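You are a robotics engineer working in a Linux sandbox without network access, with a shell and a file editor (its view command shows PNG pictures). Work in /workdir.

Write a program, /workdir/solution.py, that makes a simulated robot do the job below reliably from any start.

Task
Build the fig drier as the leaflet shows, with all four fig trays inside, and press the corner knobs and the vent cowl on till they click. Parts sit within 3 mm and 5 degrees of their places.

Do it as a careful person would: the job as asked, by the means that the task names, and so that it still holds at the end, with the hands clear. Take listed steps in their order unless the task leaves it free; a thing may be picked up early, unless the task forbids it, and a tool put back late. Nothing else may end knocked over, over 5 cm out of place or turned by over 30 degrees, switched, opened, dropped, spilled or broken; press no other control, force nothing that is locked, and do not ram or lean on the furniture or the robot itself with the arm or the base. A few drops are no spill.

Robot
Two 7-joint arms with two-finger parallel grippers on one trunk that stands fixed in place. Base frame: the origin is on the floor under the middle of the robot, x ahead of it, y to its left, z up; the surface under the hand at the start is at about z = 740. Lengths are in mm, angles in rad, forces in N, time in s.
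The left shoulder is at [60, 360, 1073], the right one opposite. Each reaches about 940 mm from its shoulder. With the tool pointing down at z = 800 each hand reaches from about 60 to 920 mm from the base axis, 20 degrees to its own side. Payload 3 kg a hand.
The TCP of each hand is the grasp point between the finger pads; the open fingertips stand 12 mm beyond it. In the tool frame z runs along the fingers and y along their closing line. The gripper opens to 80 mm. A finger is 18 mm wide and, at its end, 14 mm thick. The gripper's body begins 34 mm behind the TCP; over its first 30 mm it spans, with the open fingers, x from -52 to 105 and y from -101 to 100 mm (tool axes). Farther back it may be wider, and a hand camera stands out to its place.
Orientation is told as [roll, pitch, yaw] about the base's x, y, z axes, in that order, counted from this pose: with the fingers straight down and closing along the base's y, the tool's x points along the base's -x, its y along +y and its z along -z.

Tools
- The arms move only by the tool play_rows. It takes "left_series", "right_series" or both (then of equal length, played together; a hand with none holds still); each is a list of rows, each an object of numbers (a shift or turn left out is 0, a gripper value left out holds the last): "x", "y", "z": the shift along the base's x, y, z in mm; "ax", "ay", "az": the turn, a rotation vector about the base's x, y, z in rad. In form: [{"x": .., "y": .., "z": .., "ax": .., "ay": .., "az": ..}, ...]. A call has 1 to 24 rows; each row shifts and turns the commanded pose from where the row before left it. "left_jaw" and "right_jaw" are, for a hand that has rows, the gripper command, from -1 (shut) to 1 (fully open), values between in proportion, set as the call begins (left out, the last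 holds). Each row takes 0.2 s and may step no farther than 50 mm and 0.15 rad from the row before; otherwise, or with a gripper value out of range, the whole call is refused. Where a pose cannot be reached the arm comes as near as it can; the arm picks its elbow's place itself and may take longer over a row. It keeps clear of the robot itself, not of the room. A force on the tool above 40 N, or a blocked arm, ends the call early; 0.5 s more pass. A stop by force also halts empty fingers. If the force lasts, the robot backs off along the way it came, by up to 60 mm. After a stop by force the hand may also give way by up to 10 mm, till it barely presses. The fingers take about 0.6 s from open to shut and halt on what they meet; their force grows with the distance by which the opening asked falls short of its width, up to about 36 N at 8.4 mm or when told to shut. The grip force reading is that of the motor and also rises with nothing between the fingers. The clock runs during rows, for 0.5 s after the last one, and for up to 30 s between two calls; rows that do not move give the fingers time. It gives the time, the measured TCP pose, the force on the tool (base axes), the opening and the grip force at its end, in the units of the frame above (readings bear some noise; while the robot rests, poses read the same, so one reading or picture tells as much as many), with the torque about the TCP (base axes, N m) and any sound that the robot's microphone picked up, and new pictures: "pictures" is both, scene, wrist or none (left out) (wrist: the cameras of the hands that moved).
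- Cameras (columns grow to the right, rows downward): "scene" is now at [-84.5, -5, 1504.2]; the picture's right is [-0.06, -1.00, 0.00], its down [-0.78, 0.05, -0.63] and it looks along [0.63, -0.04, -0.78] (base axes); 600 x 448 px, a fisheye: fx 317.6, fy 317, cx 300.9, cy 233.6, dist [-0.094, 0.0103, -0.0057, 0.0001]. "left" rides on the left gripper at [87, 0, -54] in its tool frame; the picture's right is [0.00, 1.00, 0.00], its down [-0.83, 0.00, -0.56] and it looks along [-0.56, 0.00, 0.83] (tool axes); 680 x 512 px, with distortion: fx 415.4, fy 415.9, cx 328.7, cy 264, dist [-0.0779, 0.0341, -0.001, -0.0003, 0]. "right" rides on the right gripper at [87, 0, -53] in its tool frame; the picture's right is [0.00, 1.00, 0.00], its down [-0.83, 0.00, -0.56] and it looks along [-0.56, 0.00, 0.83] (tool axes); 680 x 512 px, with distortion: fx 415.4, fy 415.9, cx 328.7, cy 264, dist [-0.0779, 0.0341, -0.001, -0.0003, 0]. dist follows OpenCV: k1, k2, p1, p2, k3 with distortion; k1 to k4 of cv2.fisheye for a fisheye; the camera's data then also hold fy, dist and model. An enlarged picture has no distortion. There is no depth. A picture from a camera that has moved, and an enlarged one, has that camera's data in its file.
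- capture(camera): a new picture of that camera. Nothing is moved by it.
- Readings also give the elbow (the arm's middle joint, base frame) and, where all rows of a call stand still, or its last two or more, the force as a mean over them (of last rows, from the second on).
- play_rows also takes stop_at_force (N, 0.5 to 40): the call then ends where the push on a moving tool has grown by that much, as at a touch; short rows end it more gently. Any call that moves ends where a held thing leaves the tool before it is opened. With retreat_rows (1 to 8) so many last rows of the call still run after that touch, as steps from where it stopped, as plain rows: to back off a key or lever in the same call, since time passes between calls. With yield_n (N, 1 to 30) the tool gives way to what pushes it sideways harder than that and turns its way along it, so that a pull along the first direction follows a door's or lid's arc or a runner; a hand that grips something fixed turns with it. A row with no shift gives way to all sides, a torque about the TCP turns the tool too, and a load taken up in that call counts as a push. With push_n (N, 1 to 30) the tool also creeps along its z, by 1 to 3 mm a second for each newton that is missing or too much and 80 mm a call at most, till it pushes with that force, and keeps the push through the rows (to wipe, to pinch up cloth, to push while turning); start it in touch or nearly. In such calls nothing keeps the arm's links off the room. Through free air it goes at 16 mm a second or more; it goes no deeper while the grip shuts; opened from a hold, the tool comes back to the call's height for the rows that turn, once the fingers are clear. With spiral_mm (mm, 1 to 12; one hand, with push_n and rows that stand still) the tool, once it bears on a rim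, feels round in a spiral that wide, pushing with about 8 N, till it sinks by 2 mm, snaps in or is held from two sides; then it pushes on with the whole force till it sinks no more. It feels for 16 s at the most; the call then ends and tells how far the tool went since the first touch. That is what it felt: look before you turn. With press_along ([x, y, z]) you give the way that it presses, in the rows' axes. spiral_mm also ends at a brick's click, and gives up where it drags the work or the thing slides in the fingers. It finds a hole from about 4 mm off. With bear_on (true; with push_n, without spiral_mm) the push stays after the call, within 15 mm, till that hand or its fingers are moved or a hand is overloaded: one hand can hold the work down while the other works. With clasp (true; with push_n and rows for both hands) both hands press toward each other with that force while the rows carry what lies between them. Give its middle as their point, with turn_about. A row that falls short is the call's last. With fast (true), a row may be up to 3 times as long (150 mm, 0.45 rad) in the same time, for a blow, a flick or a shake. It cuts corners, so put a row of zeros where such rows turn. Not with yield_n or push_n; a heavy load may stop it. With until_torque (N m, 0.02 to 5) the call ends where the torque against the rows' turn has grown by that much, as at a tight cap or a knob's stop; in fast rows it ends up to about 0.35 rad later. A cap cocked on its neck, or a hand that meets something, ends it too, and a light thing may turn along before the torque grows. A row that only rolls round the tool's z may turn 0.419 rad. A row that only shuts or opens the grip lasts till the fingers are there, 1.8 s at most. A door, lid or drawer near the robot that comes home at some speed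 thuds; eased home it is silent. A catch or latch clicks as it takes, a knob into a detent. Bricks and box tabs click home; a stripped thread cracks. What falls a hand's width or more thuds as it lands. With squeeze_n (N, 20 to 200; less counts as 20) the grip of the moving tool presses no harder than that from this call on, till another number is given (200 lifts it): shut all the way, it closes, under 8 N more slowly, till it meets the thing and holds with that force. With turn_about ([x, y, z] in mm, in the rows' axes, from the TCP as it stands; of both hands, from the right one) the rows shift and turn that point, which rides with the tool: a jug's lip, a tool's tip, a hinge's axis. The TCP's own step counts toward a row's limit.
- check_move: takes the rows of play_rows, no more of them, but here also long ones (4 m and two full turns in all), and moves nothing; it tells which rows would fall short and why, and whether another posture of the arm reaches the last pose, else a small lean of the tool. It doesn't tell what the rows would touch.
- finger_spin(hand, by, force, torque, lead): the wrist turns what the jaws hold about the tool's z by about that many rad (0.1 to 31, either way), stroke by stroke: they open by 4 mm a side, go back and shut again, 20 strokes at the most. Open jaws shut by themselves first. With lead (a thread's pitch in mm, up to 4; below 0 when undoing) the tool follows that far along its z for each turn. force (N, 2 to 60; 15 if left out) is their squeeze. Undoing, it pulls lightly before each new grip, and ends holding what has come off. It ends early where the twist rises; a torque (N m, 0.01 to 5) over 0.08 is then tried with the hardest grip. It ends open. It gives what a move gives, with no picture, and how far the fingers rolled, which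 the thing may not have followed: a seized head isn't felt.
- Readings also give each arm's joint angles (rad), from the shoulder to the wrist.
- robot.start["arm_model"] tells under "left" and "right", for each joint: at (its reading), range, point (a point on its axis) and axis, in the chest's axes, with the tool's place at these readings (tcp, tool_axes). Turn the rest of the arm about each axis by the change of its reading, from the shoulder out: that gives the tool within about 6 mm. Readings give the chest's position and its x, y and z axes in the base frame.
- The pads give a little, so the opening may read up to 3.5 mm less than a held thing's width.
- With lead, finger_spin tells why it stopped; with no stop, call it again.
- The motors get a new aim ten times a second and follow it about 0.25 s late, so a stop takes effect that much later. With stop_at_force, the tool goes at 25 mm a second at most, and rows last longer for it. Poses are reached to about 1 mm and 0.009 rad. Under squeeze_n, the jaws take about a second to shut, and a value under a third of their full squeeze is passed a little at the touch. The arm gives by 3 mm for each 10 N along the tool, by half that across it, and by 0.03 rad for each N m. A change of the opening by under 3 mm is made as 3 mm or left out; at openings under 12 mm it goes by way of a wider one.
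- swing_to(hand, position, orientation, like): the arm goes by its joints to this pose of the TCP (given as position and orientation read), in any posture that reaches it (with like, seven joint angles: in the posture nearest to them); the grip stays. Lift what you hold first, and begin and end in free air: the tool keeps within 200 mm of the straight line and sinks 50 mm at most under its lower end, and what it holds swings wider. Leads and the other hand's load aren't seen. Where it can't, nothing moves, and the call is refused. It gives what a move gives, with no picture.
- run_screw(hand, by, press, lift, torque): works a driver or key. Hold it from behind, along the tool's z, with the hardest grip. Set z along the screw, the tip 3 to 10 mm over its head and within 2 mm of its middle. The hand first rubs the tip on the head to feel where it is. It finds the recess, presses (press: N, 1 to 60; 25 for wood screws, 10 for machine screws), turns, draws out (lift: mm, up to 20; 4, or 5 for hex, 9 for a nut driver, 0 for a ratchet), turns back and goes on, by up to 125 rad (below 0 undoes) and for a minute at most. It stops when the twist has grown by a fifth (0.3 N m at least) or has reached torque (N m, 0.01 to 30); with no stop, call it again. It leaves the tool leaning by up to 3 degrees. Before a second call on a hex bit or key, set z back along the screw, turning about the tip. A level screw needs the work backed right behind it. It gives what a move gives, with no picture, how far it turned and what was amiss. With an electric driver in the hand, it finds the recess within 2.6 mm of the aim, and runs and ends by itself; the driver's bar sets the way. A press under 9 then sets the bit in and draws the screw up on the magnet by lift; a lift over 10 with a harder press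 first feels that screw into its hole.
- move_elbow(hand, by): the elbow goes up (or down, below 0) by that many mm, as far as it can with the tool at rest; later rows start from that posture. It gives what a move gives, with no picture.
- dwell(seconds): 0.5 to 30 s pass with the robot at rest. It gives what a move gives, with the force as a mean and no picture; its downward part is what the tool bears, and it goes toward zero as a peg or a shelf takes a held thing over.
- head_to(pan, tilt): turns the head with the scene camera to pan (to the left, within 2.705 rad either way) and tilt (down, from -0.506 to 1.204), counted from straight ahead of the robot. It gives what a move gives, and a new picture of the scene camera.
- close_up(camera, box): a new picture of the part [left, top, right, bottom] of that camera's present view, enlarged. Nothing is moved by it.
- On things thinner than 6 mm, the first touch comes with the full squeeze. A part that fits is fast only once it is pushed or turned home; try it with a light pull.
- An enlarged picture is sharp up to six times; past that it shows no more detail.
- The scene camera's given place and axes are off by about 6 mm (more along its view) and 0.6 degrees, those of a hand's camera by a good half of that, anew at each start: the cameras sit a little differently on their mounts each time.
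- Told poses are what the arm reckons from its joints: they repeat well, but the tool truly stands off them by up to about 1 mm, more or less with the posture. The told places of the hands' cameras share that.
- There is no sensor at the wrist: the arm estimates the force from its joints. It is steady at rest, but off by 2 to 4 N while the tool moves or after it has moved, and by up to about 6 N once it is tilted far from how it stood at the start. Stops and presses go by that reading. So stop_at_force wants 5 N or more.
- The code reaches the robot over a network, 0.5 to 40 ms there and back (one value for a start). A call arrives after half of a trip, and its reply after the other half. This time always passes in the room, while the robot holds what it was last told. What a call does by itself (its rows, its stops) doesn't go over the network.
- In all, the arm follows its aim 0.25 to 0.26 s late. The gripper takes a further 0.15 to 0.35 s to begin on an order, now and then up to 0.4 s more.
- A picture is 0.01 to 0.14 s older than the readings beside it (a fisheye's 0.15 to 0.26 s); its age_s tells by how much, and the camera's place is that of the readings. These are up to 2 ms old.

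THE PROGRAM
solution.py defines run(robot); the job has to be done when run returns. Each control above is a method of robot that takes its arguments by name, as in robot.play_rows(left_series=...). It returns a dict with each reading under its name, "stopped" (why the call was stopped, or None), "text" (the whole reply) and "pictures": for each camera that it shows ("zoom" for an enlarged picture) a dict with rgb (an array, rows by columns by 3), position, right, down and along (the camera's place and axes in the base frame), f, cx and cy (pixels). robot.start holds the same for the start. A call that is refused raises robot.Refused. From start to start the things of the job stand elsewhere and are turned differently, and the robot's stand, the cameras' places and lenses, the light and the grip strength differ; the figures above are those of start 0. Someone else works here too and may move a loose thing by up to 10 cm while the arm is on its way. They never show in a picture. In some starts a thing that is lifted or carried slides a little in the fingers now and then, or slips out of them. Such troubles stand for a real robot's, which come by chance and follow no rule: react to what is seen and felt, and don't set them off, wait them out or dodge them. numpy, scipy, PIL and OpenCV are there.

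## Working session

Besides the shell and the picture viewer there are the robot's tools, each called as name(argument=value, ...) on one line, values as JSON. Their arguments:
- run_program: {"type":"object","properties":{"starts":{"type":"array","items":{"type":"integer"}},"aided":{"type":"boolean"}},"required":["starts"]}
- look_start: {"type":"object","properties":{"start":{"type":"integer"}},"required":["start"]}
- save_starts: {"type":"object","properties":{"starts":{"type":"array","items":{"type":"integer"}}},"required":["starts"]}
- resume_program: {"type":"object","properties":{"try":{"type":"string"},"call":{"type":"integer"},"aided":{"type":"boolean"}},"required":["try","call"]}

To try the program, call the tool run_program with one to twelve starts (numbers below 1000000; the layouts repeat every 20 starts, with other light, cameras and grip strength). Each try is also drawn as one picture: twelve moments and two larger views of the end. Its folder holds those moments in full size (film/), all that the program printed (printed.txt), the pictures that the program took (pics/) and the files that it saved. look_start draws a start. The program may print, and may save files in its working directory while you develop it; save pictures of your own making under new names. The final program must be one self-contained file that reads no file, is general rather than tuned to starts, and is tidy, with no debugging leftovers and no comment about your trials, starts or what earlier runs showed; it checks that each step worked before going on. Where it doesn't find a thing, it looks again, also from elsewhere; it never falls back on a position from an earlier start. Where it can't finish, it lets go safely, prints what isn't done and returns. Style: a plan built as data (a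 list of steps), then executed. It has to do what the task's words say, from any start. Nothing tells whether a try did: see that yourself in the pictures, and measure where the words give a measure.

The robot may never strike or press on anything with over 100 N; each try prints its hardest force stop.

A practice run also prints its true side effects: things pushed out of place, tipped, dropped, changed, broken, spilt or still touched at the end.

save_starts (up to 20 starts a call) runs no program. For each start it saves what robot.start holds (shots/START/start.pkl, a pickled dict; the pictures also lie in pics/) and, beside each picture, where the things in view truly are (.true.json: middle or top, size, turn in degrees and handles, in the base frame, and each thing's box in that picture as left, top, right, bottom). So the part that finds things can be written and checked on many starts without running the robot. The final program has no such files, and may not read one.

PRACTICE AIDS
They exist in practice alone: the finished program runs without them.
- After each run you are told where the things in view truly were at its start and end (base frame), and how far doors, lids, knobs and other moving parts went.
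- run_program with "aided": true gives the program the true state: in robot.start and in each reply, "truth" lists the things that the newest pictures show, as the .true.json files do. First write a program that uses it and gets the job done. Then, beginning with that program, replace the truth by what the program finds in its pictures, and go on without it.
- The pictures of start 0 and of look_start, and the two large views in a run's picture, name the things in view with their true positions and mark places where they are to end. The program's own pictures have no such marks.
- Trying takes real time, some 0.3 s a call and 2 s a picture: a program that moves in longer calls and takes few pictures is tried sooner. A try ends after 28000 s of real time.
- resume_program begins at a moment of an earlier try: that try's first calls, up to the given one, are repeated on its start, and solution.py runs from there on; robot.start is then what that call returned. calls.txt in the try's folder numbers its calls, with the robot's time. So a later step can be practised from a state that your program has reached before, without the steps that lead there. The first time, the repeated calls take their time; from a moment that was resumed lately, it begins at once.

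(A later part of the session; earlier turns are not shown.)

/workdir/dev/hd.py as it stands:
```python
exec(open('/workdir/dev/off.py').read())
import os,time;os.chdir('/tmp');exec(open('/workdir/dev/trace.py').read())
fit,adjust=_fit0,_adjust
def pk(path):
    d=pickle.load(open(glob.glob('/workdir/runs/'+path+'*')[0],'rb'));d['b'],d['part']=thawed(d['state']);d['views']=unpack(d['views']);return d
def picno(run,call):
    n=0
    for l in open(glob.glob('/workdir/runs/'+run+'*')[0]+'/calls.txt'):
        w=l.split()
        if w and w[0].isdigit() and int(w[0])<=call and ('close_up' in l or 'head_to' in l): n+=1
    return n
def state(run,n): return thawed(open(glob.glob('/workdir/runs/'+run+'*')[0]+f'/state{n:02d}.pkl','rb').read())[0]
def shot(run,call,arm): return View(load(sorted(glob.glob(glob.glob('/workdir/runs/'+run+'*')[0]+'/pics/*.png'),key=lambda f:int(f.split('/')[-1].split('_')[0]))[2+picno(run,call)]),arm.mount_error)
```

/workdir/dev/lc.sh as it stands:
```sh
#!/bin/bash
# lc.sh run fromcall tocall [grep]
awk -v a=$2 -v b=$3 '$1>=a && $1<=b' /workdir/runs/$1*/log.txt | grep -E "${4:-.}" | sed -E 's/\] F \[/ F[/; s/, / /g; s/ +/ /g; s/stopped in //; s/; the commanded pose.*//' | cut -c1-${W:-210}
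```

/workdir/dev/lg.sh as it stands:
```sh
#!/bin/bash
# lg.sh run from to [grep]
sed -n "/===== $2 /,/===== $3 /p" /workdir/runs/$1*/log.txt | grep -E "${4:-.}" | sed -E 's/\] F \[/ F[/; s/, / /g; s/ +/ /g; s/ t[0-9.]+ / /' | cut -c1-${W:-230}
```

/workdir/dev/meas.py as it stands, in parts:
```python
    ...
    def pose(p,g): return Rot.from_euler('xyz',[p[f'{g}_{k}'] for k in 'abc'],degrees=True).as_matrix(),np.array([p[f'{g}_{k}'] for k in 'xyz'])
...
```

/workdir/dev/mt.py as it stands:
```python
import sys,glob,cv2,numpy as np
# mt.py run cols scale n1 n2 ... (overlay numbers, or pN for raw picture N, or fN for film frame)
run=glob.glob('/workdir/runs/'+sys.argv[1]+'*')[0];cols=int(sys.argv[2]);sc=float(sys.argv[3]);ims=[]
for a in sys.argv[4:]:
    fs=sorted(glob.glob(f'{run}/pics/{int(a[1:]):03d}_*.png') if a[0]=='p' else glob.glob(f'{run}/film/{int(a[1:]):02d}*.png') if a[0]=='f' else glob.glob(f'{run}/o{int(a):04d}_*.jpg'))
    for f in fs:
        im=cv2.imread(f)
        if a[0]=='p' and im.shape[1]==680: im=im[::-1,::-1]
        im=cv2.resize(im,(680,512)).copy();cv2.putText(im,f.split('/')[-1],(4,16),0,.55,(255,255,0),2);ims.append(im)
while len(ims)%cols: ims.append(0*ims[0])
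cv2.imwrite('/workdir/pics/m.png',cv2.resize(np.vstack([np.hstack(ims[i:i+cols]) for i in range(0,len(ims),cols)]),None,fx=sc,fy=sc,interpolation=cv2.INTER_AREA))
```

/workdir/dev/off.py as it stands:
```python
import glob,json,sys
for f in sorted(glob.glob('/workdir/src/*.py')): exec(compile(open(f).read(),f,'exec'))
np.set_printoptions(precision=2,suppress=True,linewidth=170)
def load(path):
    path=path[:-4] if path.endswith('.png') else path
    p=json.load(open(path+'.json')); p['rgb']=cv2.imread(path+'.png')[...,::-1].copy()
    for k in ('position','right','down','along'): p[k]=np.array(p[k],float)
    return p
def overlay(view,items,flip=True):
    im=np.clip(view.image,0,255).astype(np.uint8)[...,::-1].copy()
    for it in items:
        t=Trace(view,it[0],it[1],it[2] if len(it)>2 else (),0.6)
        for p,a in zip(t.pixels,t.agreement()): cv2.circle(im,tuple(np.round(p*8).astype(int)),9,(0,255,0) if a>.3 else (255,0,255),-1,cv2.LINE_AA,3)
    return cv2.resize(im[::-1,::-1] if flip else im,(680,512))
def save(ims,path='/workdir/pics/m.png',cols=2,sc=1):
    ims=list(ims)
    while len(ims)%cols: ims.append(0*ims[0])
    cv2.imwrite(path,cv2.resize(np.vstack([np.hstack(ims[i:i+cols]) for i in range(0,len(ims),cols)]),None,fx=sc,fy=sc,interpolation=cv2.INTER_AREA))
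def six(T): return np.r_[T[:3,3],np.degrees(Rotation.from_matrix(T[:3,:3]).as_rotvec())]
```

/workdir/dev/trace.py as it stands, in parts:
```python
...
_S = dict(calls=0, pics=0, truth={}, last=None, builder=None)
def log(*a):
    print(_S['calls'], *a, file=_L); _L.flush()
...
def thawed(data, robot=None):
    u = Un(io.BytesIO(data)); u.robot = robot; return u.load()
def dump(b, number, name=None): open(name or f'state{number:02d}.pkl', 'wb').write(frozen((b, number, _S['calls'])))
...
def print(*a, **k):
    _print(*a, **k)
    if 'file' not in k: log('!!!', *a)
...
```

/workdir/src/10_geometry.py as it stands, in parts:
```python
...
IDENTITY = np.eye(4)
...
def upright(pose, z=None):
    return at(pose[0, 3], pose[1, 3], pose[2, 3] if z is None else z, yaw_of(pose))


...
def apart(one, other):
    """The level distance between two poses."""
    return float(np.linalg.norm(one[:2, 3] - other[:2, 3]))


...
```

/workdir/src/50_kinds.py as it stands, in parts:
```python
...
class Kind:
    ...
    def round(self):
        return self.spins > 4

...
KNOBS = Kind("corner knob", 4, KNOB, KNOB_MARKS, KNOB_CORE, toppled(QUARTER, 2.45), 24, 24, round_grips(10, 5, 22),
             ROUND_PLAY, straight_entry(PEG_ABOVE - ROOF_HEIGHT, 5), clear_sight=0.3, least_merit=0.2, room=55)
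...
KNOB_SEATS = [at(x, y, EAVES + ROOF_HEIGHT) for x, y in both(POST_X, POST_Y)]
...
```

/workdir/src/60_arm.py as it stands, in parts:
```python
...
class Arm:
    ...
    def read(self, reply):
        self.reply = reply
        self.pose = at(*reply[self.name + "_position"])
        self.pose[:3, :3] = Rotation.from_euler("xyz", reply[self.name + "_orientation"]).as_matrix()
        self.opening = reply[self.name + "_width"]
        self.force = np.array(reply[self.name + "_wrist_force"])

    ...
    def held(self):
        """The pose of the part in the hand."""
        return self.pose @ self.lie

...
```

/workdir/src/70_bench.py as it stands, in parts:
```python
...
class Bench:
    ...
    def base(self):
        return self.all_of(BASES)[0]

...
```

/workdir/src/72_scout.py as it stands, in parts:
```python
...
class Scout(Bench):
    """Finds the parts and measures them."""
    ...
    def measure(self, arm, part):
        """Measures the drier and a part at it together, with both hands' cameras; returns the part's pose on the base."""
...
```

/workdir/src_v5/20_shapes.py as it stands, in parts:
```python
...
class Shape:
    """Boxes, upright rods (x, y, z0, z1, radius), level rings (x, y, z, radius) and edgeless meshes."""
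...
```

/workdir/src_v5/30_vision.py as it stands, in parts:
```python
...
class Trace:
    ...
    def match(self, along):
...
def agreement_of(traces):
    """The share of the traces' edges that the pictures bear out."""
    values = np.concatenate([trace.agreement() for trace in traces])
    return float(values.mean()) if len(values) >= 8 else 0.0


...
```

```bash
cd /workdir && W=200 dev/lg.sh 037_start34 18 19 'adj|!!!|grip|engage<|set_on' | cut -c1-200 | sed -E 's/adj (engage|line_up) KNOB (n.) q ([0-9. ]+) \[[^]]*\] (\[[^]]*\]) at \[[^]]*\]/\1 \2 \3 \4/' | head -40
```

```text
429 grip right corner knob 20 tilt 0.00
438 line_up n1 0.50 0.65 0.60 0.00 [-0.6 -1.2 1.1 0.0 -0.4 0.0] rel [-82.6 67.7 199.3 -0.1 -0.7 44.6] true [556.0 81.0] z941.
440 engage<set_on r 6 [ 0. 0. -8.] -> [556.7 82.0 931.7] [-0.002 0.0 0.789 F[-1.2 -1.1 4.3] w 20.7 
442 engage n1 0.52 0.62 0.61 0.00 [-0.6 -0.2 0.3 0.0 -0.3 -0.0] rel [-83.0 69.6 176.9 0.0 -0.2 45.4] true [555.0 80.0] z91
443 engage<set_on r 2 [ 0. 0. 15.] -> [556.4 82.0 944.3] [-0.002 0.004 0.789 F[0.0 0.6 -1.4] w 20.7 
447 line_up n1 0.58 0.62 0.62 0.00 [0.2 0.1 0.2 0.0 -0.2 0.0] rel [-84.6 67.6 191.3 -0.1 -0.2 44.8] true [554.0 79.0] z933.0 ya
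449 engage<set_on r 6 [ 0. 0.1 -8. ] -> [556.7 80.2 931.9] [0.003 0.007 0.778 F[-2.1 -0.2 4.9] w 20.7 
451 engage n1 0.54 0.69 0.63 0.00 [-0.2 0.0 -0.4 0.0 -0.1 -0.0] rel [-83.0 67.6 177.0 0.3 0.0 44.8] true [556.0 79.0] z91
452 engage<set_on r 2 [ 0. 0. 15.] -> [556.0 80.0 943.9] [0.003 0.009 0.78 F[0.6 0.4 -1.8] w 20.7 
456 line_up n1 0.56 0.66 0.60 0.00 [-0.1 -0.0 0.2 0.0 -0.8 -0.0] rel [-84.5 67.5 193.8 0.6 -0.6 45.1] true [555.0 79.0] z933.
460 engage<set_on r 6 [ 0.1 0.1 -8. ] -> [558.1 80.6 931.9] [-0.007 0.017 0.786 F[0.0 -1.2 -1.5] w 20.7 STOP touch row 6 
462 engage n1 0.54 0.61 0.58 0.00 [0.1 -0.1 0.1 0.0 0.2 0.0] rel [-83.2 66.0 180.1 -0.0 0.2 45.1] true [557.0 79.0] z918.0 
463 engage<set_on r 2 [ 0. 0. 15.] -> [558.1 80.6 947.0] [-0.007 0.017 0.786 F[-0.6 0.1 -2.6] w 20.7 
467 line_up n1 0.54 0.64 0.60 0.00 [-0.2 0.1 0.1 0.0 -0.1 0.0] rel [-84.8 68.2 193.4 -0.1 -0.1 44.7] true [556.0 82.0] z930.0
470 engage<set_on r 6 [ 0.1 0. -8. ] -> [557.9 83.5 931.6] [-0.007 0.017 0.785 F[2.0 -0.1 -1.5] w 20.7 STOP touch row 6 
472 engage n1 0.71 0.67 0.61 0.00 [-0.2 -0.1 -0.2 0.0 -0.9 0.0] rel [-83.7 68.0 181.4 0.4 -0.8 45.1] true [557.0 82.0] z918.
473 engage<set_on r 2 [ 0. 0. 15.] -> [557.5 83.2 946.5] [-0.007 0.017 0.785 F[0.8 0.3 -2.4] w 20.7 
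477 line_up n1 0.54 0.66 0.62 0.00 [0.3 -0.1 0.4 0.0 -0.0 0.0] rel [-84.3 67.9 193.2 0.1 0.0 45.2] true [556.0 82.0] z929.0 
483 engage<set_on r 6 [ 0.1 0. -8. ] -> [558.2 85.1 929.5] [-0.007 0.031 0.785 F[0.6 -0.3 -0.1] w 20.6 STOP touch row 6 
485 engage n1 0.53 0.70 0.58 0.00 [-0.1 0.0 1.5 -0.0 -0.4 -0.0] rel [-83.8 69.5 181.3 0.2 -0.5 45.1] true [557.0 83.0] z918.0
486 engage<set_on r 2 [ 0. 0. 15.] -> [558.3 84.4 945.1] [-0.007 0.03 0.786 F[0.5 1.2 -2.0] w 20.5 
490 line_up n1 0.51 0.58 0.60 0.00 [-0.3 0.3 -0.1 0.0 0.1 -0.0] rel [-84.9 68.9 193.0 -0.2 0.1 45.4] true [556.0 83.0] z92
495 engage<set_on r 6 [ 0.1 0. -8. ] -> [557.8 83.7 929.3] [-0.009 0.042 0.777 F[-0.4 -0.2 -0.9] w 20.6 STOP touch row 5 
497 engage n1 0.59 0.70 0.62 0.00 [0.1 -0.2 0.6 0.0 -1.2 0.0] rel [-84.6 67.5 182.1 0.3 -1.0 44.8] true [556.0 82.0] z917.0 
498 engage<set_on r 2 [ 0. 0. 15.] -> [557.6 83.6 944.0] [-0.007 0.042 0.775 F[-0.1 0.5 -1.4] w 20.6 
499 !!! press corner knob 3 on till it clicks: the corner knob does not go in
502 line_up n1 0.55 0.68 0.62 0.00 [0.0 -0.3 -0.4 0.0 -0.7 0.0] rel [-84.5 67.6 192.8 0.0 -0.5 44.7] true [556.0 82.0] z928.0 
506 engage<set_on r 6 [ 0.1 0.1 -8. ] -> [559.0 84.3 921.0] [-0.003 0.064 0.785 F[1.7 1.7 -0.2] w 20.6 
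508 engage n1 0.62 0.75 0.64 0.00 [-0.2 0.3 0.2 0.0 -0.0 0.0] rel [-82.9 68.4 174.0 0.4 -0.2 44.9] true [558.0 83.0] z910.0 y
509 feel<set_on r 4 [ 0. 0. -5.3] -> [559.2 84.3 921.1] [-0.003 0.066 0.785 F[0.3 0.0 1.5] w 20.6 STOP touch row 4 
510 feel<set_on r 4 [ 0. 0. -5.4] -> [559.4 84.3 920.9] [-0.004 0.061 0.785 F[-0.8 0.2 9.2] w 20.6 
512 adj set_on KNOB n1 q 0.66 0.74 0.59 0.00 [0.0 0.1 -0.1 0.1 -0.0 -0.2] [0.1 0.1 0.1 0.0 -0.1 0.0] at [559.4 82.5 909.5 0.5 -1.4 45.0] rel [-82.7 68.3 173.9 0.4 -0.5 45.1] true [558.0 83.0] z909.0 y
513 set_on<build_in r 2 [ 0. 0. 20.] -> [558.5 83.7 935.4] [-0.004 0.066 0.785 F[0.4 1.0 -2.3] w 20.6 
517 adj sight_load KNOB n1 q 0.74 [-0.6 0.4 -0.1 -0.0 1.5 -0.0] at [563.5 184.5 765.4 -0.9 1.2 60.1] true [563.0 185.0] z765.0 yaw124.0 tilt1
525 !!! press corner knob 3 on till it clicks: it sticks on the way in
533 grip right corner knob 20 tilt 0.00
544 line_up n2 0.54 0.71 0.60 0.00 [-0.0 -1.5 -0.5 -0.0 -0.6 -0.0] rel [-82.7 67.5 194.6 0.8 -1.3 44.9] true [558.0 81.0] z935
548 engage<set_on r 6 [ 0.1 0. -8. ] -> [558.1 82.8 930.6] [-0.002 0.009 0.778 F[-1.4 1.3 -0.9] w 20.8 
550 engage n1 0.78 0.67 0.61 0.00 [-0.2 0.2 -0.2 -0.0 -0.5 -0.0] rel [-84.0 67.4 173.2 0.2 -0.5 44.8] true [558.0 82.0] z915.0
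551 feel<set_on r 3 [ 0. 0. -4.5] -> [557.9 83.2 926.1] [-0.002 0.009 0.778 F[0.5 -1.2 0.0] w 20.8 
```

```bash
cd /workdir && cat > /tmp/t4.py <<'E'
exec(open('/workdir/dev/hd.py').read())
b=state('037_start37',7)
ims=[shot('037_start37',c,b.right).image[::-1,::-1,::-1].astype(np.uint8) for c in (155,158,225,244)]
save(ims,cols=2)
E
python3 /tmp/t4.py;  W=200 dev/lc.sh 037_start37 139 158 | cut -c1-150
```

```text
139 set_jaws<draw_base l t242.2 2 [0. 0. 0.] -> [735.6 109.0 1138.6] [-0.002 0.003 0.005 F[0.3 0.1 1.0] w 38.4 
140 cross<travel l t247.6 24 [ 91.5 -77.6 -159.5] -> [827.6 31.1 978.1] [0.131 0.33 -2.781 F[1.1 1.1 1.1] w 38.4 
141 cross<travel l t249.0 3 [ 11.9 -10.1 -3.1] -> [839.8 20.4 975.6] [-0.005 0.403 3.115 F[0.7 1.6 -0.8] w 38.4 
142 cross<travel l t250.1 2 [ -0.8 0.9 -46.5] -> [838.8 21.8 928.7] [-0.005 0.399 3.124 F[1.7 0.4 0.9] w 38.4 
142 grip left side frame 29 tilt 0.40
143 fit sight<close_on FRAME q=0.87 [811.9 22.6 759.1 -0.2 -0.0 88.6] d [-0.0 0.7 0.5 -0.2 0.4 -0.2] true [812.0 30.0] z744.0 yaw-91.0 tilt0
144 settle<close_on l t250.9 1 [ 2.5 0.4 -7.2] -> [841.1 21.6 922.2] [0.005 0.399 3.119 F[1.6 2.1 1.5] w 38.4 
145 settle<close_on l t251.7 1 [ 0. 1. -1.] -> [841.7 22.9 920.7] [0.004 0.399 3.119 F[1.9 2.1 1.7] w 38.4 
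146 settle<close_on l t252.4 1 [ 0. -1. 1.] -> [841.5 21.9 922.1] [0.005 0.399 3.119 F[2.3 2.7 0.9] w 38.4 
147 settle<close_on l t253.1 1 [ 0. 0. -1.] -> [841.2 22.1 920.9] [0.004 0.399 3.119 F[2.4 2.5 1.3] w 38.4 
148 feel<close_on l t255.1 7 [ 10.2 -0.3 -23.9] -> [851.8 21.2 896.3] [0.005 0.399 3.119 F[-0.2 1.4 1.4] w 38.4 
149 set_jaws<close_on l t256.6 2 [0. 0. 0.] -> [851.8 22.5 896.3] [0.004 0.399 3.119 F[0.7 1.1 1.6] w 15.7 
150 draw_base<site_base l t262.0 24 [-118. 0. 0.] -> [734.3 21.8 897.9] [0.005 0.4 3.112 F[5.3 -0.1 4.1] w 15.7 
151 draw_base<site_base l t266.5 20 [-98.3 0. 0. ] -> [637.3 22.4 897.7] [0.003 0.401 3.112 F[5.9 1.3 4.3] w 15.7 
152 draw_base<site_base l t267.2 1 [0. 0. 0.] -> [637.1 22.2 897.6] [0.002 0.401 3.112 F[5.6 0.9 3.5] w 15.7 
153 set_jaws<let_go l t269.4 2 [0. 0. 0.] -> [637.2 22.3 897.6] [0.002 0.401 3.11 F[1.8 0.3 -0.1] w 37.8 
154 draw_base<site_base l t270.8 4 [ 0. 0. 35.] -> [635.7 21.8 932.4] [0.002 0.401 3.121 F[1.3 0.3 -0.3] w 37.8 
155 locate drier base [27.6 17.3 25.9 33.9 33.4 36.6 27.7 26.4] [598.4 -4.1 742.8 0.2 -0.0 80.3] d [-110.5 -0.9 2.4 0.1 0.1 -8.6]
158 locate drier base [54.1 0.0 35.2 35.6 51.8 60.7 0.0 0.0] [518.4 -41.1 741.9 -0.0 -0.2 63.7] d [-50.0 72.7 -0.9 -0.3 -0.1 -16.6]
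158 adj draw_base FRAME n4 q 0.18 0.17 0.43 0.00 [2.0 1.3 -0.4 -0.0 0.0 1.4] [0.9 1.9 0.2 1.3 -0.6 -0.5] at [582.5 -85.7 760.8 1.6 0.4 79.8] rel [-85.
158 !!! draw the base within reach: the side frame is not seen at the drier
```

View /workdir/pics/m.png

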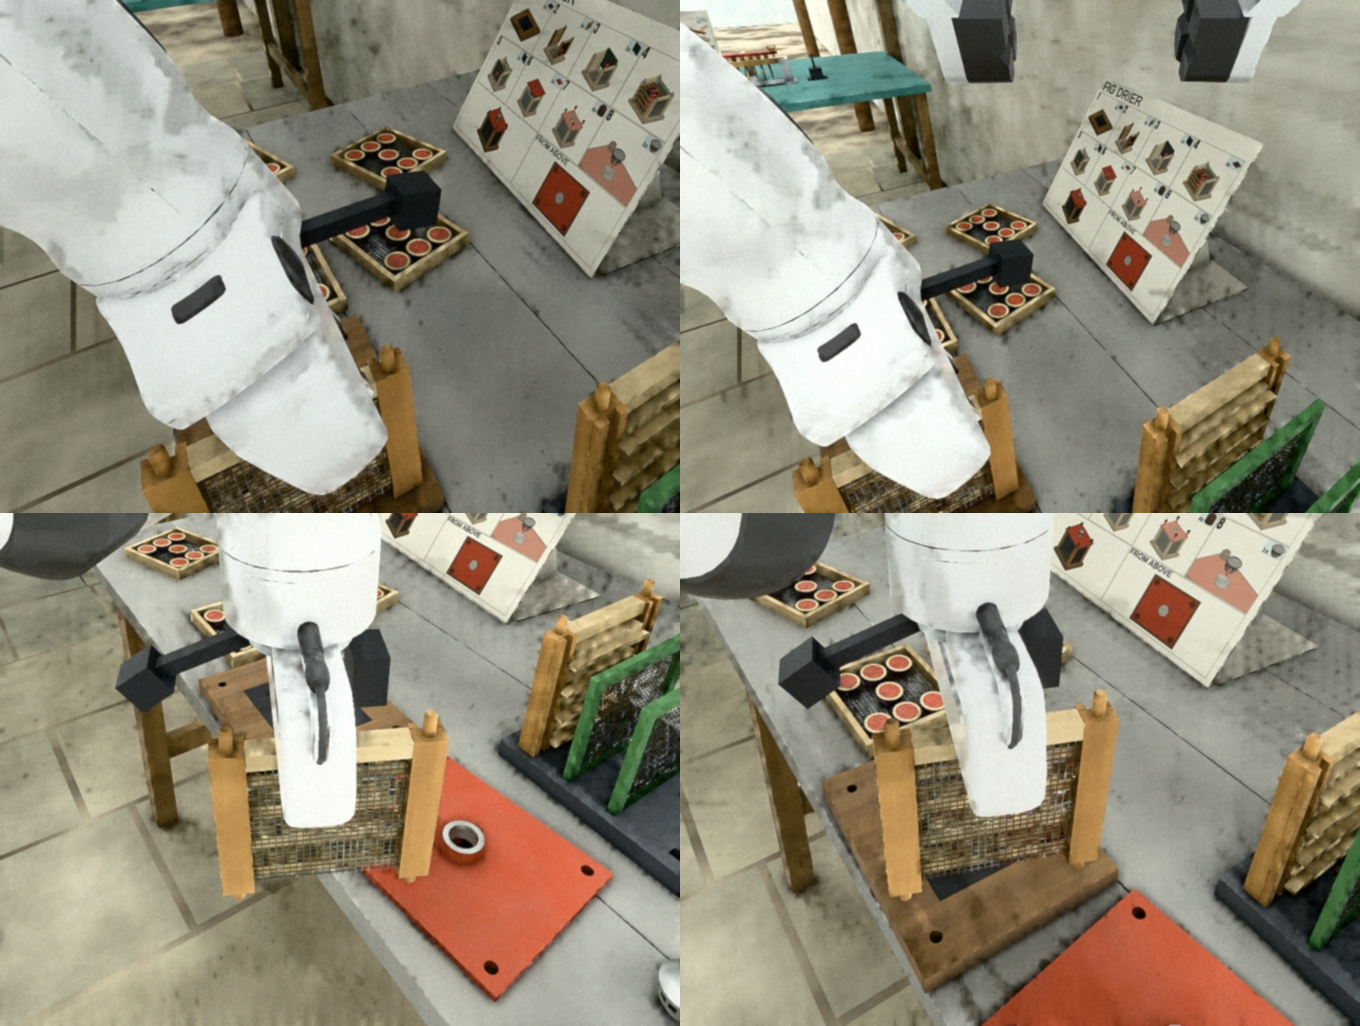

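```bash
cd /workdir && python3 - <<'E'
import glob,re,numpy as np
for kind in ('rack','drier base'):
    R=[]
    for f in glob.glob('runs/03[67]*/log.txt'):
        for l in open(f):
            m=re.match(r'(\d+)\s+locate '+kind+r' \[([^]]*)\] \[([^]]*)\] d \[([^]]*)\]',l)
            if m and m[2]:
                d=list(map(float,m[4].split())); R.append((max(map(float,m[2].split())),round(np.hypot(*d[:2])),round(d[5]),f[5:16],m[1]))
    R.sort(); print(kind,len(R),np.percentile([r[0] for r in R],[10,50,90])); print(R[:16]); print('moved',[r for r in R if r[1]>12 and 'start37' not in r[3]])
E
grep -E "HEARD|STOP" runs/037_start34/log.txt | awk '$1>425 && $1<530' | wc -l; python3 dev/mt.py 037_start34 3 0.7 438 442 472 497 502 508 >/dev/null
```

```text
rack 97 [56.52 65.5  73.84]
[(30.1, 1, 177, '036_start25', '83'), (31.7, 0, 0, '036_start25', '93'), (33.6, 1, 0, '036_start25', '85'), (38.7, 1, 0, '036_start25', '170'), (39.6, 6, 4, '036_start25', '162'), (55.2, 4, 0, '036_start21', '76'), (55.4, 4, -180, '036_start25', '216'), (56.1, 5, 1, '037_start25', '89'), (56.2, 3, 0, '037_start33', '83'), (56.4, 2, 0, '036_start20', '79'), (56.6, 1, 0, '037_start33', '134'), (56.7, 0, 0, '037_start33', '187'), (56.8, 1, 0, '036_start20', '122'), (58.1, 2, 0, '037_start25', '347'), (59.1, 4, 0, '037_start39', '85'), (59.5, 0, 0, '037_start39', '113')]
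moved []
drier base 165 [63.9 76.9 81. ]
[(36.6, 111, -9, '037_start37', '155'), (39.6, 53, -2, '037_start37', '234'), (42.4, 26, -1, '037_start37', '230'), (49.2, 50, 6, '037_start37', '225'), (49.9, 0, 0, '037_start25', '393'), (50.2, 50, 2, '037_start37', '239'), (55.4, 11, 18, '037_start37', '244'), (57.5, 0, 0, '037_start25', '157'), (59.3, 0, 0, '036_start25', '141'), (59.6, 2, 0, '037_start25', '133'), (60.6, 1, 0, '036_start25', '158'), (60.7, 88, -17, '037_start37', '158'), (62.8, 2, 0, '037_start33', '129'), (63.0, 1, 0, '037_start25', '116'), (63.7, 11, 0, '036_start22', '90'), (63.8, 0, 0, '037_start39', '320')]
moved [(77.1, 15, -1, '037_start33', '124'), (80.0, 17, 1, '037_start34', '101'), (87.3, 18, -1, '036_start24', '143')]
6
```

View /workdir/pics/m.png

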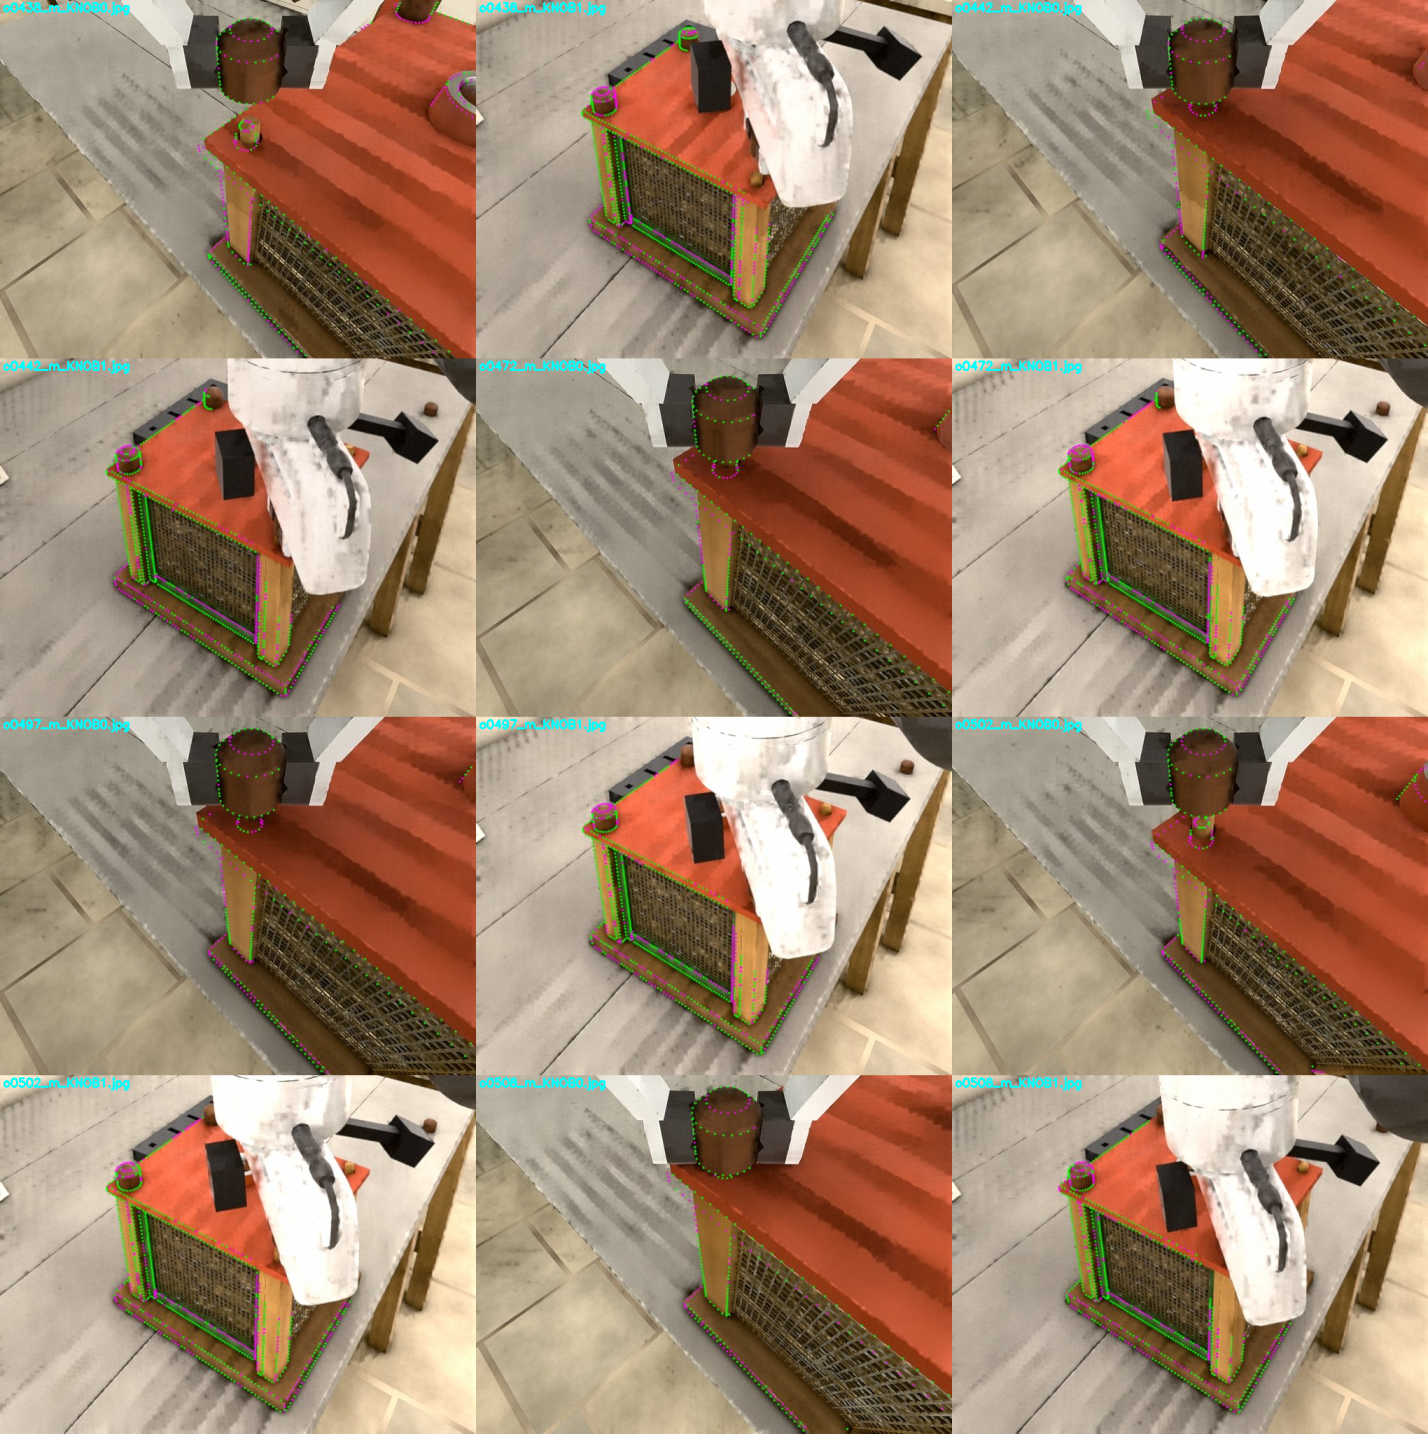

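```bash
cd /workdir && cat dev/meas.py; cat dev/off.py; python3 - <<'E'
import glob,re,collections
C=collections.defaultdict(collections.Counter)
for f in glob.glob('/workdir/runs/03[67]*/log.txt'):
    step=None;n=collections.Counter()
    for l in open(f):
        if '=====' in l: step=int(l.split()[2])
        if 'adj engage' in l: n[(step,l.split()[3])]+=1
    for (s,k),v in n.items(): C[k][v]+=1
for k,v in C.items(): print(k,sorted(v.items()))
E
```

```text
import numpy as np, cv2, json
from scipy.spatial.transform import Rotation as Rot
def load(path):
    p=json.load(open(path+'.json')); p['rgb']=cv2.imread(path+'.png')[...,::-1].copy()
    for k in ('position','right','down','along'): p[k]=np.array(p[k],float)
    return p
def cam(p,X,dl=np.zeros(6)):
    R=np.array([p['right'],p['down'],p['along']])
    c=Rot.from_rotvec(dl[3:]).apply((X-p['position'])@R.T)+dl[:3]
    x=c[:,:2]/c[:,2:]
    if 'dist' in p:
        k1,k2,p1,p2,k3=p['dist']; r2=(x**2).sum(1,keepdims=True); a,b=x[:,:1],x[:,1:]
        x=x*(1+k1*r2+k2*r2**2)+np.hstack([2*p1*a*b+p2*(r2+2*a*a),p1*(r2+2*b*b)+2*p2*a*b])
    return x*[p['f'],p.get('fy',p['f'])]+[p['cx'],p['cy']]
def box_edges(b,n=12):
    lo,hi=np.minimum(b[0],b[1]),np.maximum(b[0],b[1]);P=[];T=[]
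    for a in range(3):
        i,j=(a+1)%3,(a+2)%3
        for u in (lo[i],hi[i]):
            for v in (lo[j],hi[j]):
                p=np.zeros((n,3));p[:,i]=u;p[:,j]=v;p[:,a]=lo[a]+(hi[a]-lo[a])*(np.arange(n)+1)/(n+1)
                P.append(p);T.append(np.tile(np.eye(3)[a],(n,1)))
    return np.vstack(P),np.vstack(T)
def circle(c,r,n=24):
    a=np.arange(n)*2*np.pi/n
    return np.array(c)+r*np.c_[np.cos(a),np.sin(a),0*a],np.c_[-np.sin(a),np.cos(a),0*a]
def hidden(P,eye,boxes):
    h=np.zeros(len(P),bool);d=P-eye;d[np.abs(d)<1e-9]=1e-9
    for b in boxes:
        lo,hi=np.minimum(b[0],b[1])+.03,np.maximum(b[0],b[1])-.03
        t1,t2=(lo-eye)/d,(hi-eye)/d
        a,bb=np.minimum(t1,t2).max(1),np.maximum(t1,t2).min(1)
        h|=(a<bb)&(a<1)&(bb>0)
    return h
def build(m,eye):
    P=[];T=[]
    for b in m.get('boxes',[]): p,t=box_edges(np.array(b,float),m.get('n',12));P.append(p);T.append(t)
    for c,r in m.get('circles',[]): p,t=circle(c,r);P.append(p);T.append(t)
    for (x,y),z0,z1,r in m.get('cyls',[]):
        v=eye[:2]-[x,y];D=np.linalg.norm(v);a0=np.arctan2(v[1],v[0]);da=np.arccos(r/D)
        for s in (1,-1):
            z=np.linspace(z0,z1,10)[1:-1]
            P.append(np.c_[0*z+x+r*np.cos(a0+s*da),0*z+y+r*np.sin(a0+s*da),z]);T.append(np.tile([0,0,1.],(8,1)))
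    return np.vstack(P),np.vstack(T)
def search(img,uv,n,rng):
    s=np.arange(-rng-1.5,rng+1.51,.5);t=np.c_[-n[:,1],n[:,0]]
    pr=0
    for o in (-2,0,2):
        g=(uv+o*t)[:,None]+s[None,:,None]*n[:,None]
        pr=pr+cv2.remap(img,g[...,0].astype('f'),g[...,1].astype('f'),cv2.INTER_LINEAR,borderMode=cv2.BORDER_REPLICATE)/3
    g=np.linalg.norm(pr[:,4:]-pr[:,:-4],axis=2);s=s[2:-2]
    k=np.argmax((g*np.exp(-.5*(s/rng)**2))[:,1:-1],1)+1;i=np.arange(len(k))
    a,b,c=g[i,k-1],g[i,k],g[i,k+1]
    off=s[k]+.25*np.clip((a-c)/np.minimum(a-2*b+c,-1e-6),-2,2)
    return off,b*((b>=a)&(b>=c))
def fit(model,par,free,shots,ranges=(3,2,1,.7,.5,.5),half=0.0):
    """shots: list of (pic, group); par holds g<group>_{x,y,z,a,b,c} poses"""
    def pose(p,g): return Rot.from_euler('xyz',[p[f'{g}_{k}'] for k in 'abc'],degrees=True).as_matrix(),np.array([p[f'{g}_{k}'] for k in 'xyz'])
    def uvs(p,pic,g):
        R,t=pose(p,g);eye=(pic['position']-t)@R;m=model(p);P,T=build(m,eye)
        return cam(pic,P@R.T+t),P,T,R,t,eye,m
    for rng in ranges:
        A=[];B=[];W=[];out=[]
        for pic,g in shots:
            img=cv2.GaussianBlur(pic['rgb'].astype('f'),(0,0),.8)
            uv,P,T,R,t,eye,m=uvs(par,pic,g)
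            tt=cam(pic,(P+.01*T)@R.T+t)-uv;tt/=np.linalg.norm(tt,axis=1,keepdims=True)+1e-12;n=np.c_[-tt[:,1],tt[:,0]]
            H,Wd=img.shape[:2];dep=(P@R.T+t-pic['position'])@pic['along']
            ok=~hidden(P,eye,m.get('boxes',[])+m.get('occ',[]))&(uv>4).all(1)&(uv[:,0]<Wd-4)&(uv[:,1]<H-4)&(dep>5)
            k=pic['f']/np.median(dep[ok]);off,st=search(img,uv[ok],n[ok],max(2,round(rng*k)))
            J=np.stack([((uvs({**par,f:par[f]+.01},pic,g)[0]-uv)*n).sum(1)[ok]/.01 for f in free],1)
            A.append(J/k);B.append(off/k);W.append(np.minimum(st/25,1)**2);out.append((pic,uv[ok],uv[ok]+off[:,None]*n[ok],st))
        A,B,W=np.vstack(A),np.concatenate(B),np.concatenate(W);x=np.zeros(len(free))
        for it in range(10):
            w=W/(1+((B-A@x)/(rng*(1 if it<3 else .3)))**2)**2
            x=np.linalg.solve(A.T@(A*w[:,None])+.05*np.eye(len(free)),A.T@(w*B))
        for f,v in zip(free,x): par[f]+=v
    sd=np.sqrt(np.diag(np.linalg.inv(A.T@(A*w[:,None])+1e-4*np.eye(len(free)))))*.2
    print(' '.join(f'{f}={par[f]:.2f}({e:.2f})' for f,e in zip(free,sd)))
    ims=[]
    for pic,uv,q,st in out:
        im=pic['rgb'][...,::-1].copy()
        for p,qq,s in zip(uv,q,st): cv2.circle(im,tuple(np.round(p*8).astype(int)),10,(0,255,0) if np.linalg.norm(p-qq)<1.3 and s>8 else (255,0,255),-1,cv2.LINE_AA,3)
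        ims.append(cv2.resize(im[::-1,::-1],(680,512)))
    return ims
def G(g,x,y,z,c): return {f'{g}_{k}':float(v) for k,v in zip('xyzabc',(x,y,z,0,0,c))}
def F(g,ks='xyzabc'): return [f'{g}_{k}' for k in ks]
def save(ims,path='/workdir/pics/m.png',cols=2,sc=1):
    ims=list(ims)
    while len(ims)%cols: ims.append(0*ims[0])
    cv2.imwrite(path,cv2.resize(np.vstack([np.hstack(ims[i:i+cols]) for i in range(0,len(ims),cols)]),None,fx=sc,fy=sc,interpolation=cv2.INTER_AREA))
import glob,json,sys
for f in sorted(glob.glob('/workdir/src/*.py')): exec(compile(open(f).read(),f,'exec'))
np.set_printoptions(precision=2,suppress=True,linewidth=170)
def load(path):
    path=path[:-4] if path.endswith('.png') else path
    p=json.load(open(path+'.json')); p['rgb']=cv2.imread(path+'.png')[...,::-1].copy()
    for k in ('position','right','down','along'): p[k]=np.array(p[k],float)
    return p
def overlay(view,items,flip=True):
    im=np.clip(view.image,0,255).astype(np.uint8)[...,::-1].copy()
    for it in items:
        t=Trace(view,it[0],it[1],it[2] if len(it)>2 else (),0.6)
        for p,a in zip(t.pixels,t.agreement()): cv2.circle(im,tuple(np.round(p*8).astype(int)),9,(0,255,0) if a>.3 else (255,0,255),-1,cv2.LINE_AA,3)
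    return cv2.resize(im[::-1,::-1] if flip else im,(680,512))
def save(ims,path='/workdir/pics/m.png',cols=2,sc=1):
    ims=list(ims)
    while len(ims)%cols: ims.append(0*ims[0])
    cv2.imwrite(path,cv2.resize(np.vstack([np.hstack(ims[i:i+cols]) for i in range(0,len(ims),cols)]),None,fx=sc,fy=sc,interpolation=cv2.INTER_AREA))
def six(T): return np.r_[T[:3,3],np.degrees(Rotation.from_matrix(T[:3,:3]).as_rotvec())]
FRAME [(1, 45), (2, 2)]
SCREEN [(1, 45), (2, 1)]
TRAY [(1, 89), (2, 1), (3, 1), (5, 1)]
ROOF [(1, 23)]
KNOB [(1, 83), (2, 1), (3, 1), (5, 1), (8, 1), (55, 1)]
COWL [(1, 18), (2, 1)]
```

```bash
cd /workdir && cat > dev/rp.py <<'E'
# replay of saved measurements: entries(run) -> list of dicts; replay(e) runs Scout.measure on the saved pictures
exec(open('/workdir/dev/hd.py').read())
import re
def entries(run):
    d=glob.glob('/workdir/runs/'+run+'*')[0]; f=open(d+'/measures.pkl','rb'); out=[]
    files=sorted(glob.glob(d+'/pics/*.png'),key=lambda f:int(f.split('/')[-1].split('_')[0])); num={}; n=0
    for l in open(d+'/calls.txt'):
        w=l.split()
        if w and w[0].isdigit() and ('close_up' in l or 'head_to' in l): n+=1; num[int(w[0])]=files[2+n] if 2+n<len(files) else None
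    tags={int(l.split()[0]):l.split()[2:4] for l in open(d+'/log.txt') if ' adj ' in l}
    while True:
        try: e=pickle.load(f)
        except EOFError: return out
        e['files']=[num.get(e['calls']+1+i) for i in range(len(e['shots']))]; e['tag']=tags.get(e['calls']+len(e['shots']),['','']); e['run']=run; out.append(e)
class Rb:
    def __init__(s,files): s.f=list(files)
    def close_up(s,**k): return {'pictures':{'zoom':load(s.f.pop(0))}}
def opened(e): return thawed(e['state'],Rb(e['files']))
Scout.measure=_measure
E
cat > /tmp/t5.py <<'E'
exec(open('/workdir/dev/rp.py').read())
cases=[]
for d in sorted(glob.glob('/workdir/runs/03[67]*')):
    E=entries(os.path.basename(d))
    for i,e in enumerate(E):
        if e['tag']==['line_up','KNOB'] and len(e['shots'])==2 and e['truth']:
            b,arm,part=opened(e); K=lambda e,p:min((np.array([*t['centre'][:2],t['foot_top_z'][0]]) for t in e['truth'] if t['name']=='corner knob'),key=lambda c:np.linalg.norm(c-p),default=np.zeros(3))
            now=K(e,arm.held()[:3,3]); seat=min(KNOB_SEATS,key=lambda s:apart(b.base.pose@s,arm.held())); sp=(b.base.pose@seat)[:3,3]
            later=[K(x,sp) for x in E[i+1:] if x['truth']]; later=[c for c in later if np.linalg.norm(c-sp)<7 and c[2]<909.5]
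            if later and np.linalg.norm(now-arm.held()[:3,3])<12: e.update(true=now-np.r_[later[0][:2],907.7],seat=seat); cases.append(e)
pickle.dump(cases,open('/tmp/cases.pkl','wb')); print(len(cases))
E
python3 /tmp/t5.py
cat > /tmp/t6.py <<'E'
exec(open('/workdir/dev/rp.py').read())
cases=pickle.load(open('/tmp/cases.pkl','rb'))
seen=set();C=[]
for e in cases:
    k=(e['run'],tuple(e['seat'][:2,3]))
    if k not in seen: seen.add(k); C.append(e)
Scout.locate=lambda *a:None
for mode in sys.argv[1:]:
    R=[]
    for e in C:
        b,arm,part=opened(e); z0=b.base.pose[2,3]-b.table_z
        if 'a' in mode: b.base.pose=upright(b.base.pose,b.table_z)
        if 'p' in mode: arm.mate.posture_error=IDENTITY
        try: rel=b.measure(arm,part)
        except Setback: continue
        err=b.base.pose[:3,:3]@(rel-e['seat'])[:3,3]-e['true']; err=arm.pose[:3,:3].T@err
        R.append([*err,z0,b.base.pose[2,3]-b.table_z])
    R=np.array(R); print(mode,len(R),'mean',R.mean(0),'sd',R.std(0),'max',np.abs(R).max(0),'>2:',(np.hypot(R[:,0],R[:,1])>2).sum(),flush=True)
E
export OMP_NUM_THREADS=1; (python3 /tmp/t6.py - a > /tmp/o1 & python3 /tmp/t6.py p ap > /tmp/o2; wait); cat /tmp/o1 /tmp/o2
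```

```text
96
- 83 mean [ 0.9  -0.21 -0.94 -0.08 -0.11] sd [0.89 0.69 0.72 0.73 0.61] max [3.36 2.15 2.59 2.63 1.67] >2: 13
a 83 mean [ 0.86 -0.19 -0.94 -0.08 -0.12] sd [0.79 0.69 0.68 0.73 0.52] max [3.08 2.14 2.35 2.63 1.33] >2: 10
p 83 mean [ 0.94 -0.2  -1.   -0.08 -0.07] sd [0.86 0.71 0.7  0.73 0.6 ] max [3.24 2.15 2.59 2.63 1.8 ] >2: 14
ap 83 mean [ 0.94 -0.19 -1.01 -0.08 -0.07] sd [0.79 0.7  0.7  0.73 0.54] max [3.11 2.14 2.68 2.63 2.05] >2: 11
```

```bash
cd /workdir && cat > /tmp/t6.py <<'E'
exec(open('/workdir/dev/rp.py').read())
cases=pickle.load(open('/tmp/cases.pkl','rb'))
seen=set();C=[]
for e in cases:
    k=(e['run'],tuple(e['seat'][:2,3]))
    if k not in seen: seen.add(k); C.append(e)
Scout.locate=lambda *a:None
for mode in sys.argv[1:]:
    R=[]; r,h,rt,top=map(float,mode.split(',')[1:5])
    KNOBS.shape=Shape(rods=[(0, 0, 0, h, r), (0, 0, h, top, rt-.1)],rings=[(0, 0, 0, r), (0, 0, 0, 4.85), (0, 0, h, r), (0, 0, top, rt)])
    for e in C:
        b,arm,part=opened(e); l0=arm.lie
        if 'a' in mode: b.base.pose=upright(b.base.pose,b.table_z)
        _S['attempts']=A=[]
        try: rel=b.measure(arm,part)
        except Setback: continue
        err=b.base.pose[:3,:3]@(rel-e['seat'])[:3,3]-e['true']; err=arm.pose[:3,:3].T@err
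        tr=A[0][3]
        R.append([*err,*(arm.lie-l0)[:3,3],agreement_of(tr[1:2]),len(tr[3].points)])
    R=np.array(R); print(mode,len(R),'mean',R.mean(0),'\n   sd',R.std(0),'max',np.abs(R).max(0)[:3],'>2:',(np.hypot(R[:,0],R[:,1])>2).sum(),'far seen',(R[:,7]>15).sum(), 'err far seen',R[R[:,7]>15,:3].mean(0),R[R[:,7]>15,:3].std(0),flush=True)
E
export OMP_NUM_THREADS=1; (python3 /tmp/t6.py a,11,16,6.5,20 a,10.85,16,6.5,20 > /tmp/o1 & python3 /tmp/t6.py a,10.7,16,6.5,20 a,10.85,15.5,6.5,19.6 > /tmp/o2; wait); cat /tmp/o1 /tmp/o2
```

```text
Traceback (most recent call last):
  File "/tmp/t6.py", line 18, in <module>
    tr=A[0][3]
       ~^^^
IndexError: list index out of range
Traceback (most recent call last):
  File "/tmp/t6.py", line 18, in <module>
    tr=A[0][3]
       ~^^^
IndexError: list index out of range
```

```bash
cd /workdir && sed -i 's/^Scout.locate=lambda \*a:None/Scout.locate=lambda *a:None; adjust=adjust_/' /tmp/t6.py; export OMP_NUM_THREADS=1; (python3 /tmp/t6.py a,11,16,6.5,20 a,10.85,16,6.5,20 > /tmp/o1 & python3 /tmp/t6.py a,10.7,16,6.5,20 a,10.85,15.5,6.5,19.6 > /tmp/o2; wait); cat /tmp/o1 /tmp/o2
```

```text
a,11,16,6.5,20 83 mean [ 0.86 -0.19 -0.94  0.28 -0.2  -0.07  0.63  1.45] 
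   sd [0.79 0.69 0.68 0.66 0.88 0.76 0.05 4.64] max [3.08 2.14 2.35] >2: 10 far seen 4 err far seen [-0.37 -0.24 -0.3 ] [0.44 0.98 0.38]
a,10.85,16,6.5,20 83 mean [ 0.55 -0.17 -0.8  -0.04 -0.18  0.06  0.63  1.45] 
   sd [0.73 0.71 0.66 0.64 0.83 0.74 0.05 4.66] max [2.68 2.08 2.14] >2: 4 far seen 4 err far seen [-0.43 -0.24 -0.28] [0.41 1.03 0.36]
a,10.7,16,6.5,20 83 mean [ 0.31 -0.14 -0.72 -0.27 -0.15  0.14  0.61  1.39] 
   sd [0.71 0.74 0.63 0.61 0.76 0.75 0.05 4.49] max [2.37 2.02 2.01] >2: 2 far seen 3 err far seen [-0.3   0.1  -0.38] [0.5  1.08 0.44]
a,10.85,15.5,6.5,19.6 83 mean [ 0.09 -0.15 -0.27 -0.5  -0.16  0.61  0.61  1.43] 
   sd [0.75 0.73 0.67 0.55 0.82 0.76 0.07 4.66] max [2.06 2.01 1.57] >2: 3 far seen 4 err far seen [-0.45 -0.24 -0.04] [0.47 1.01 0.36]
```

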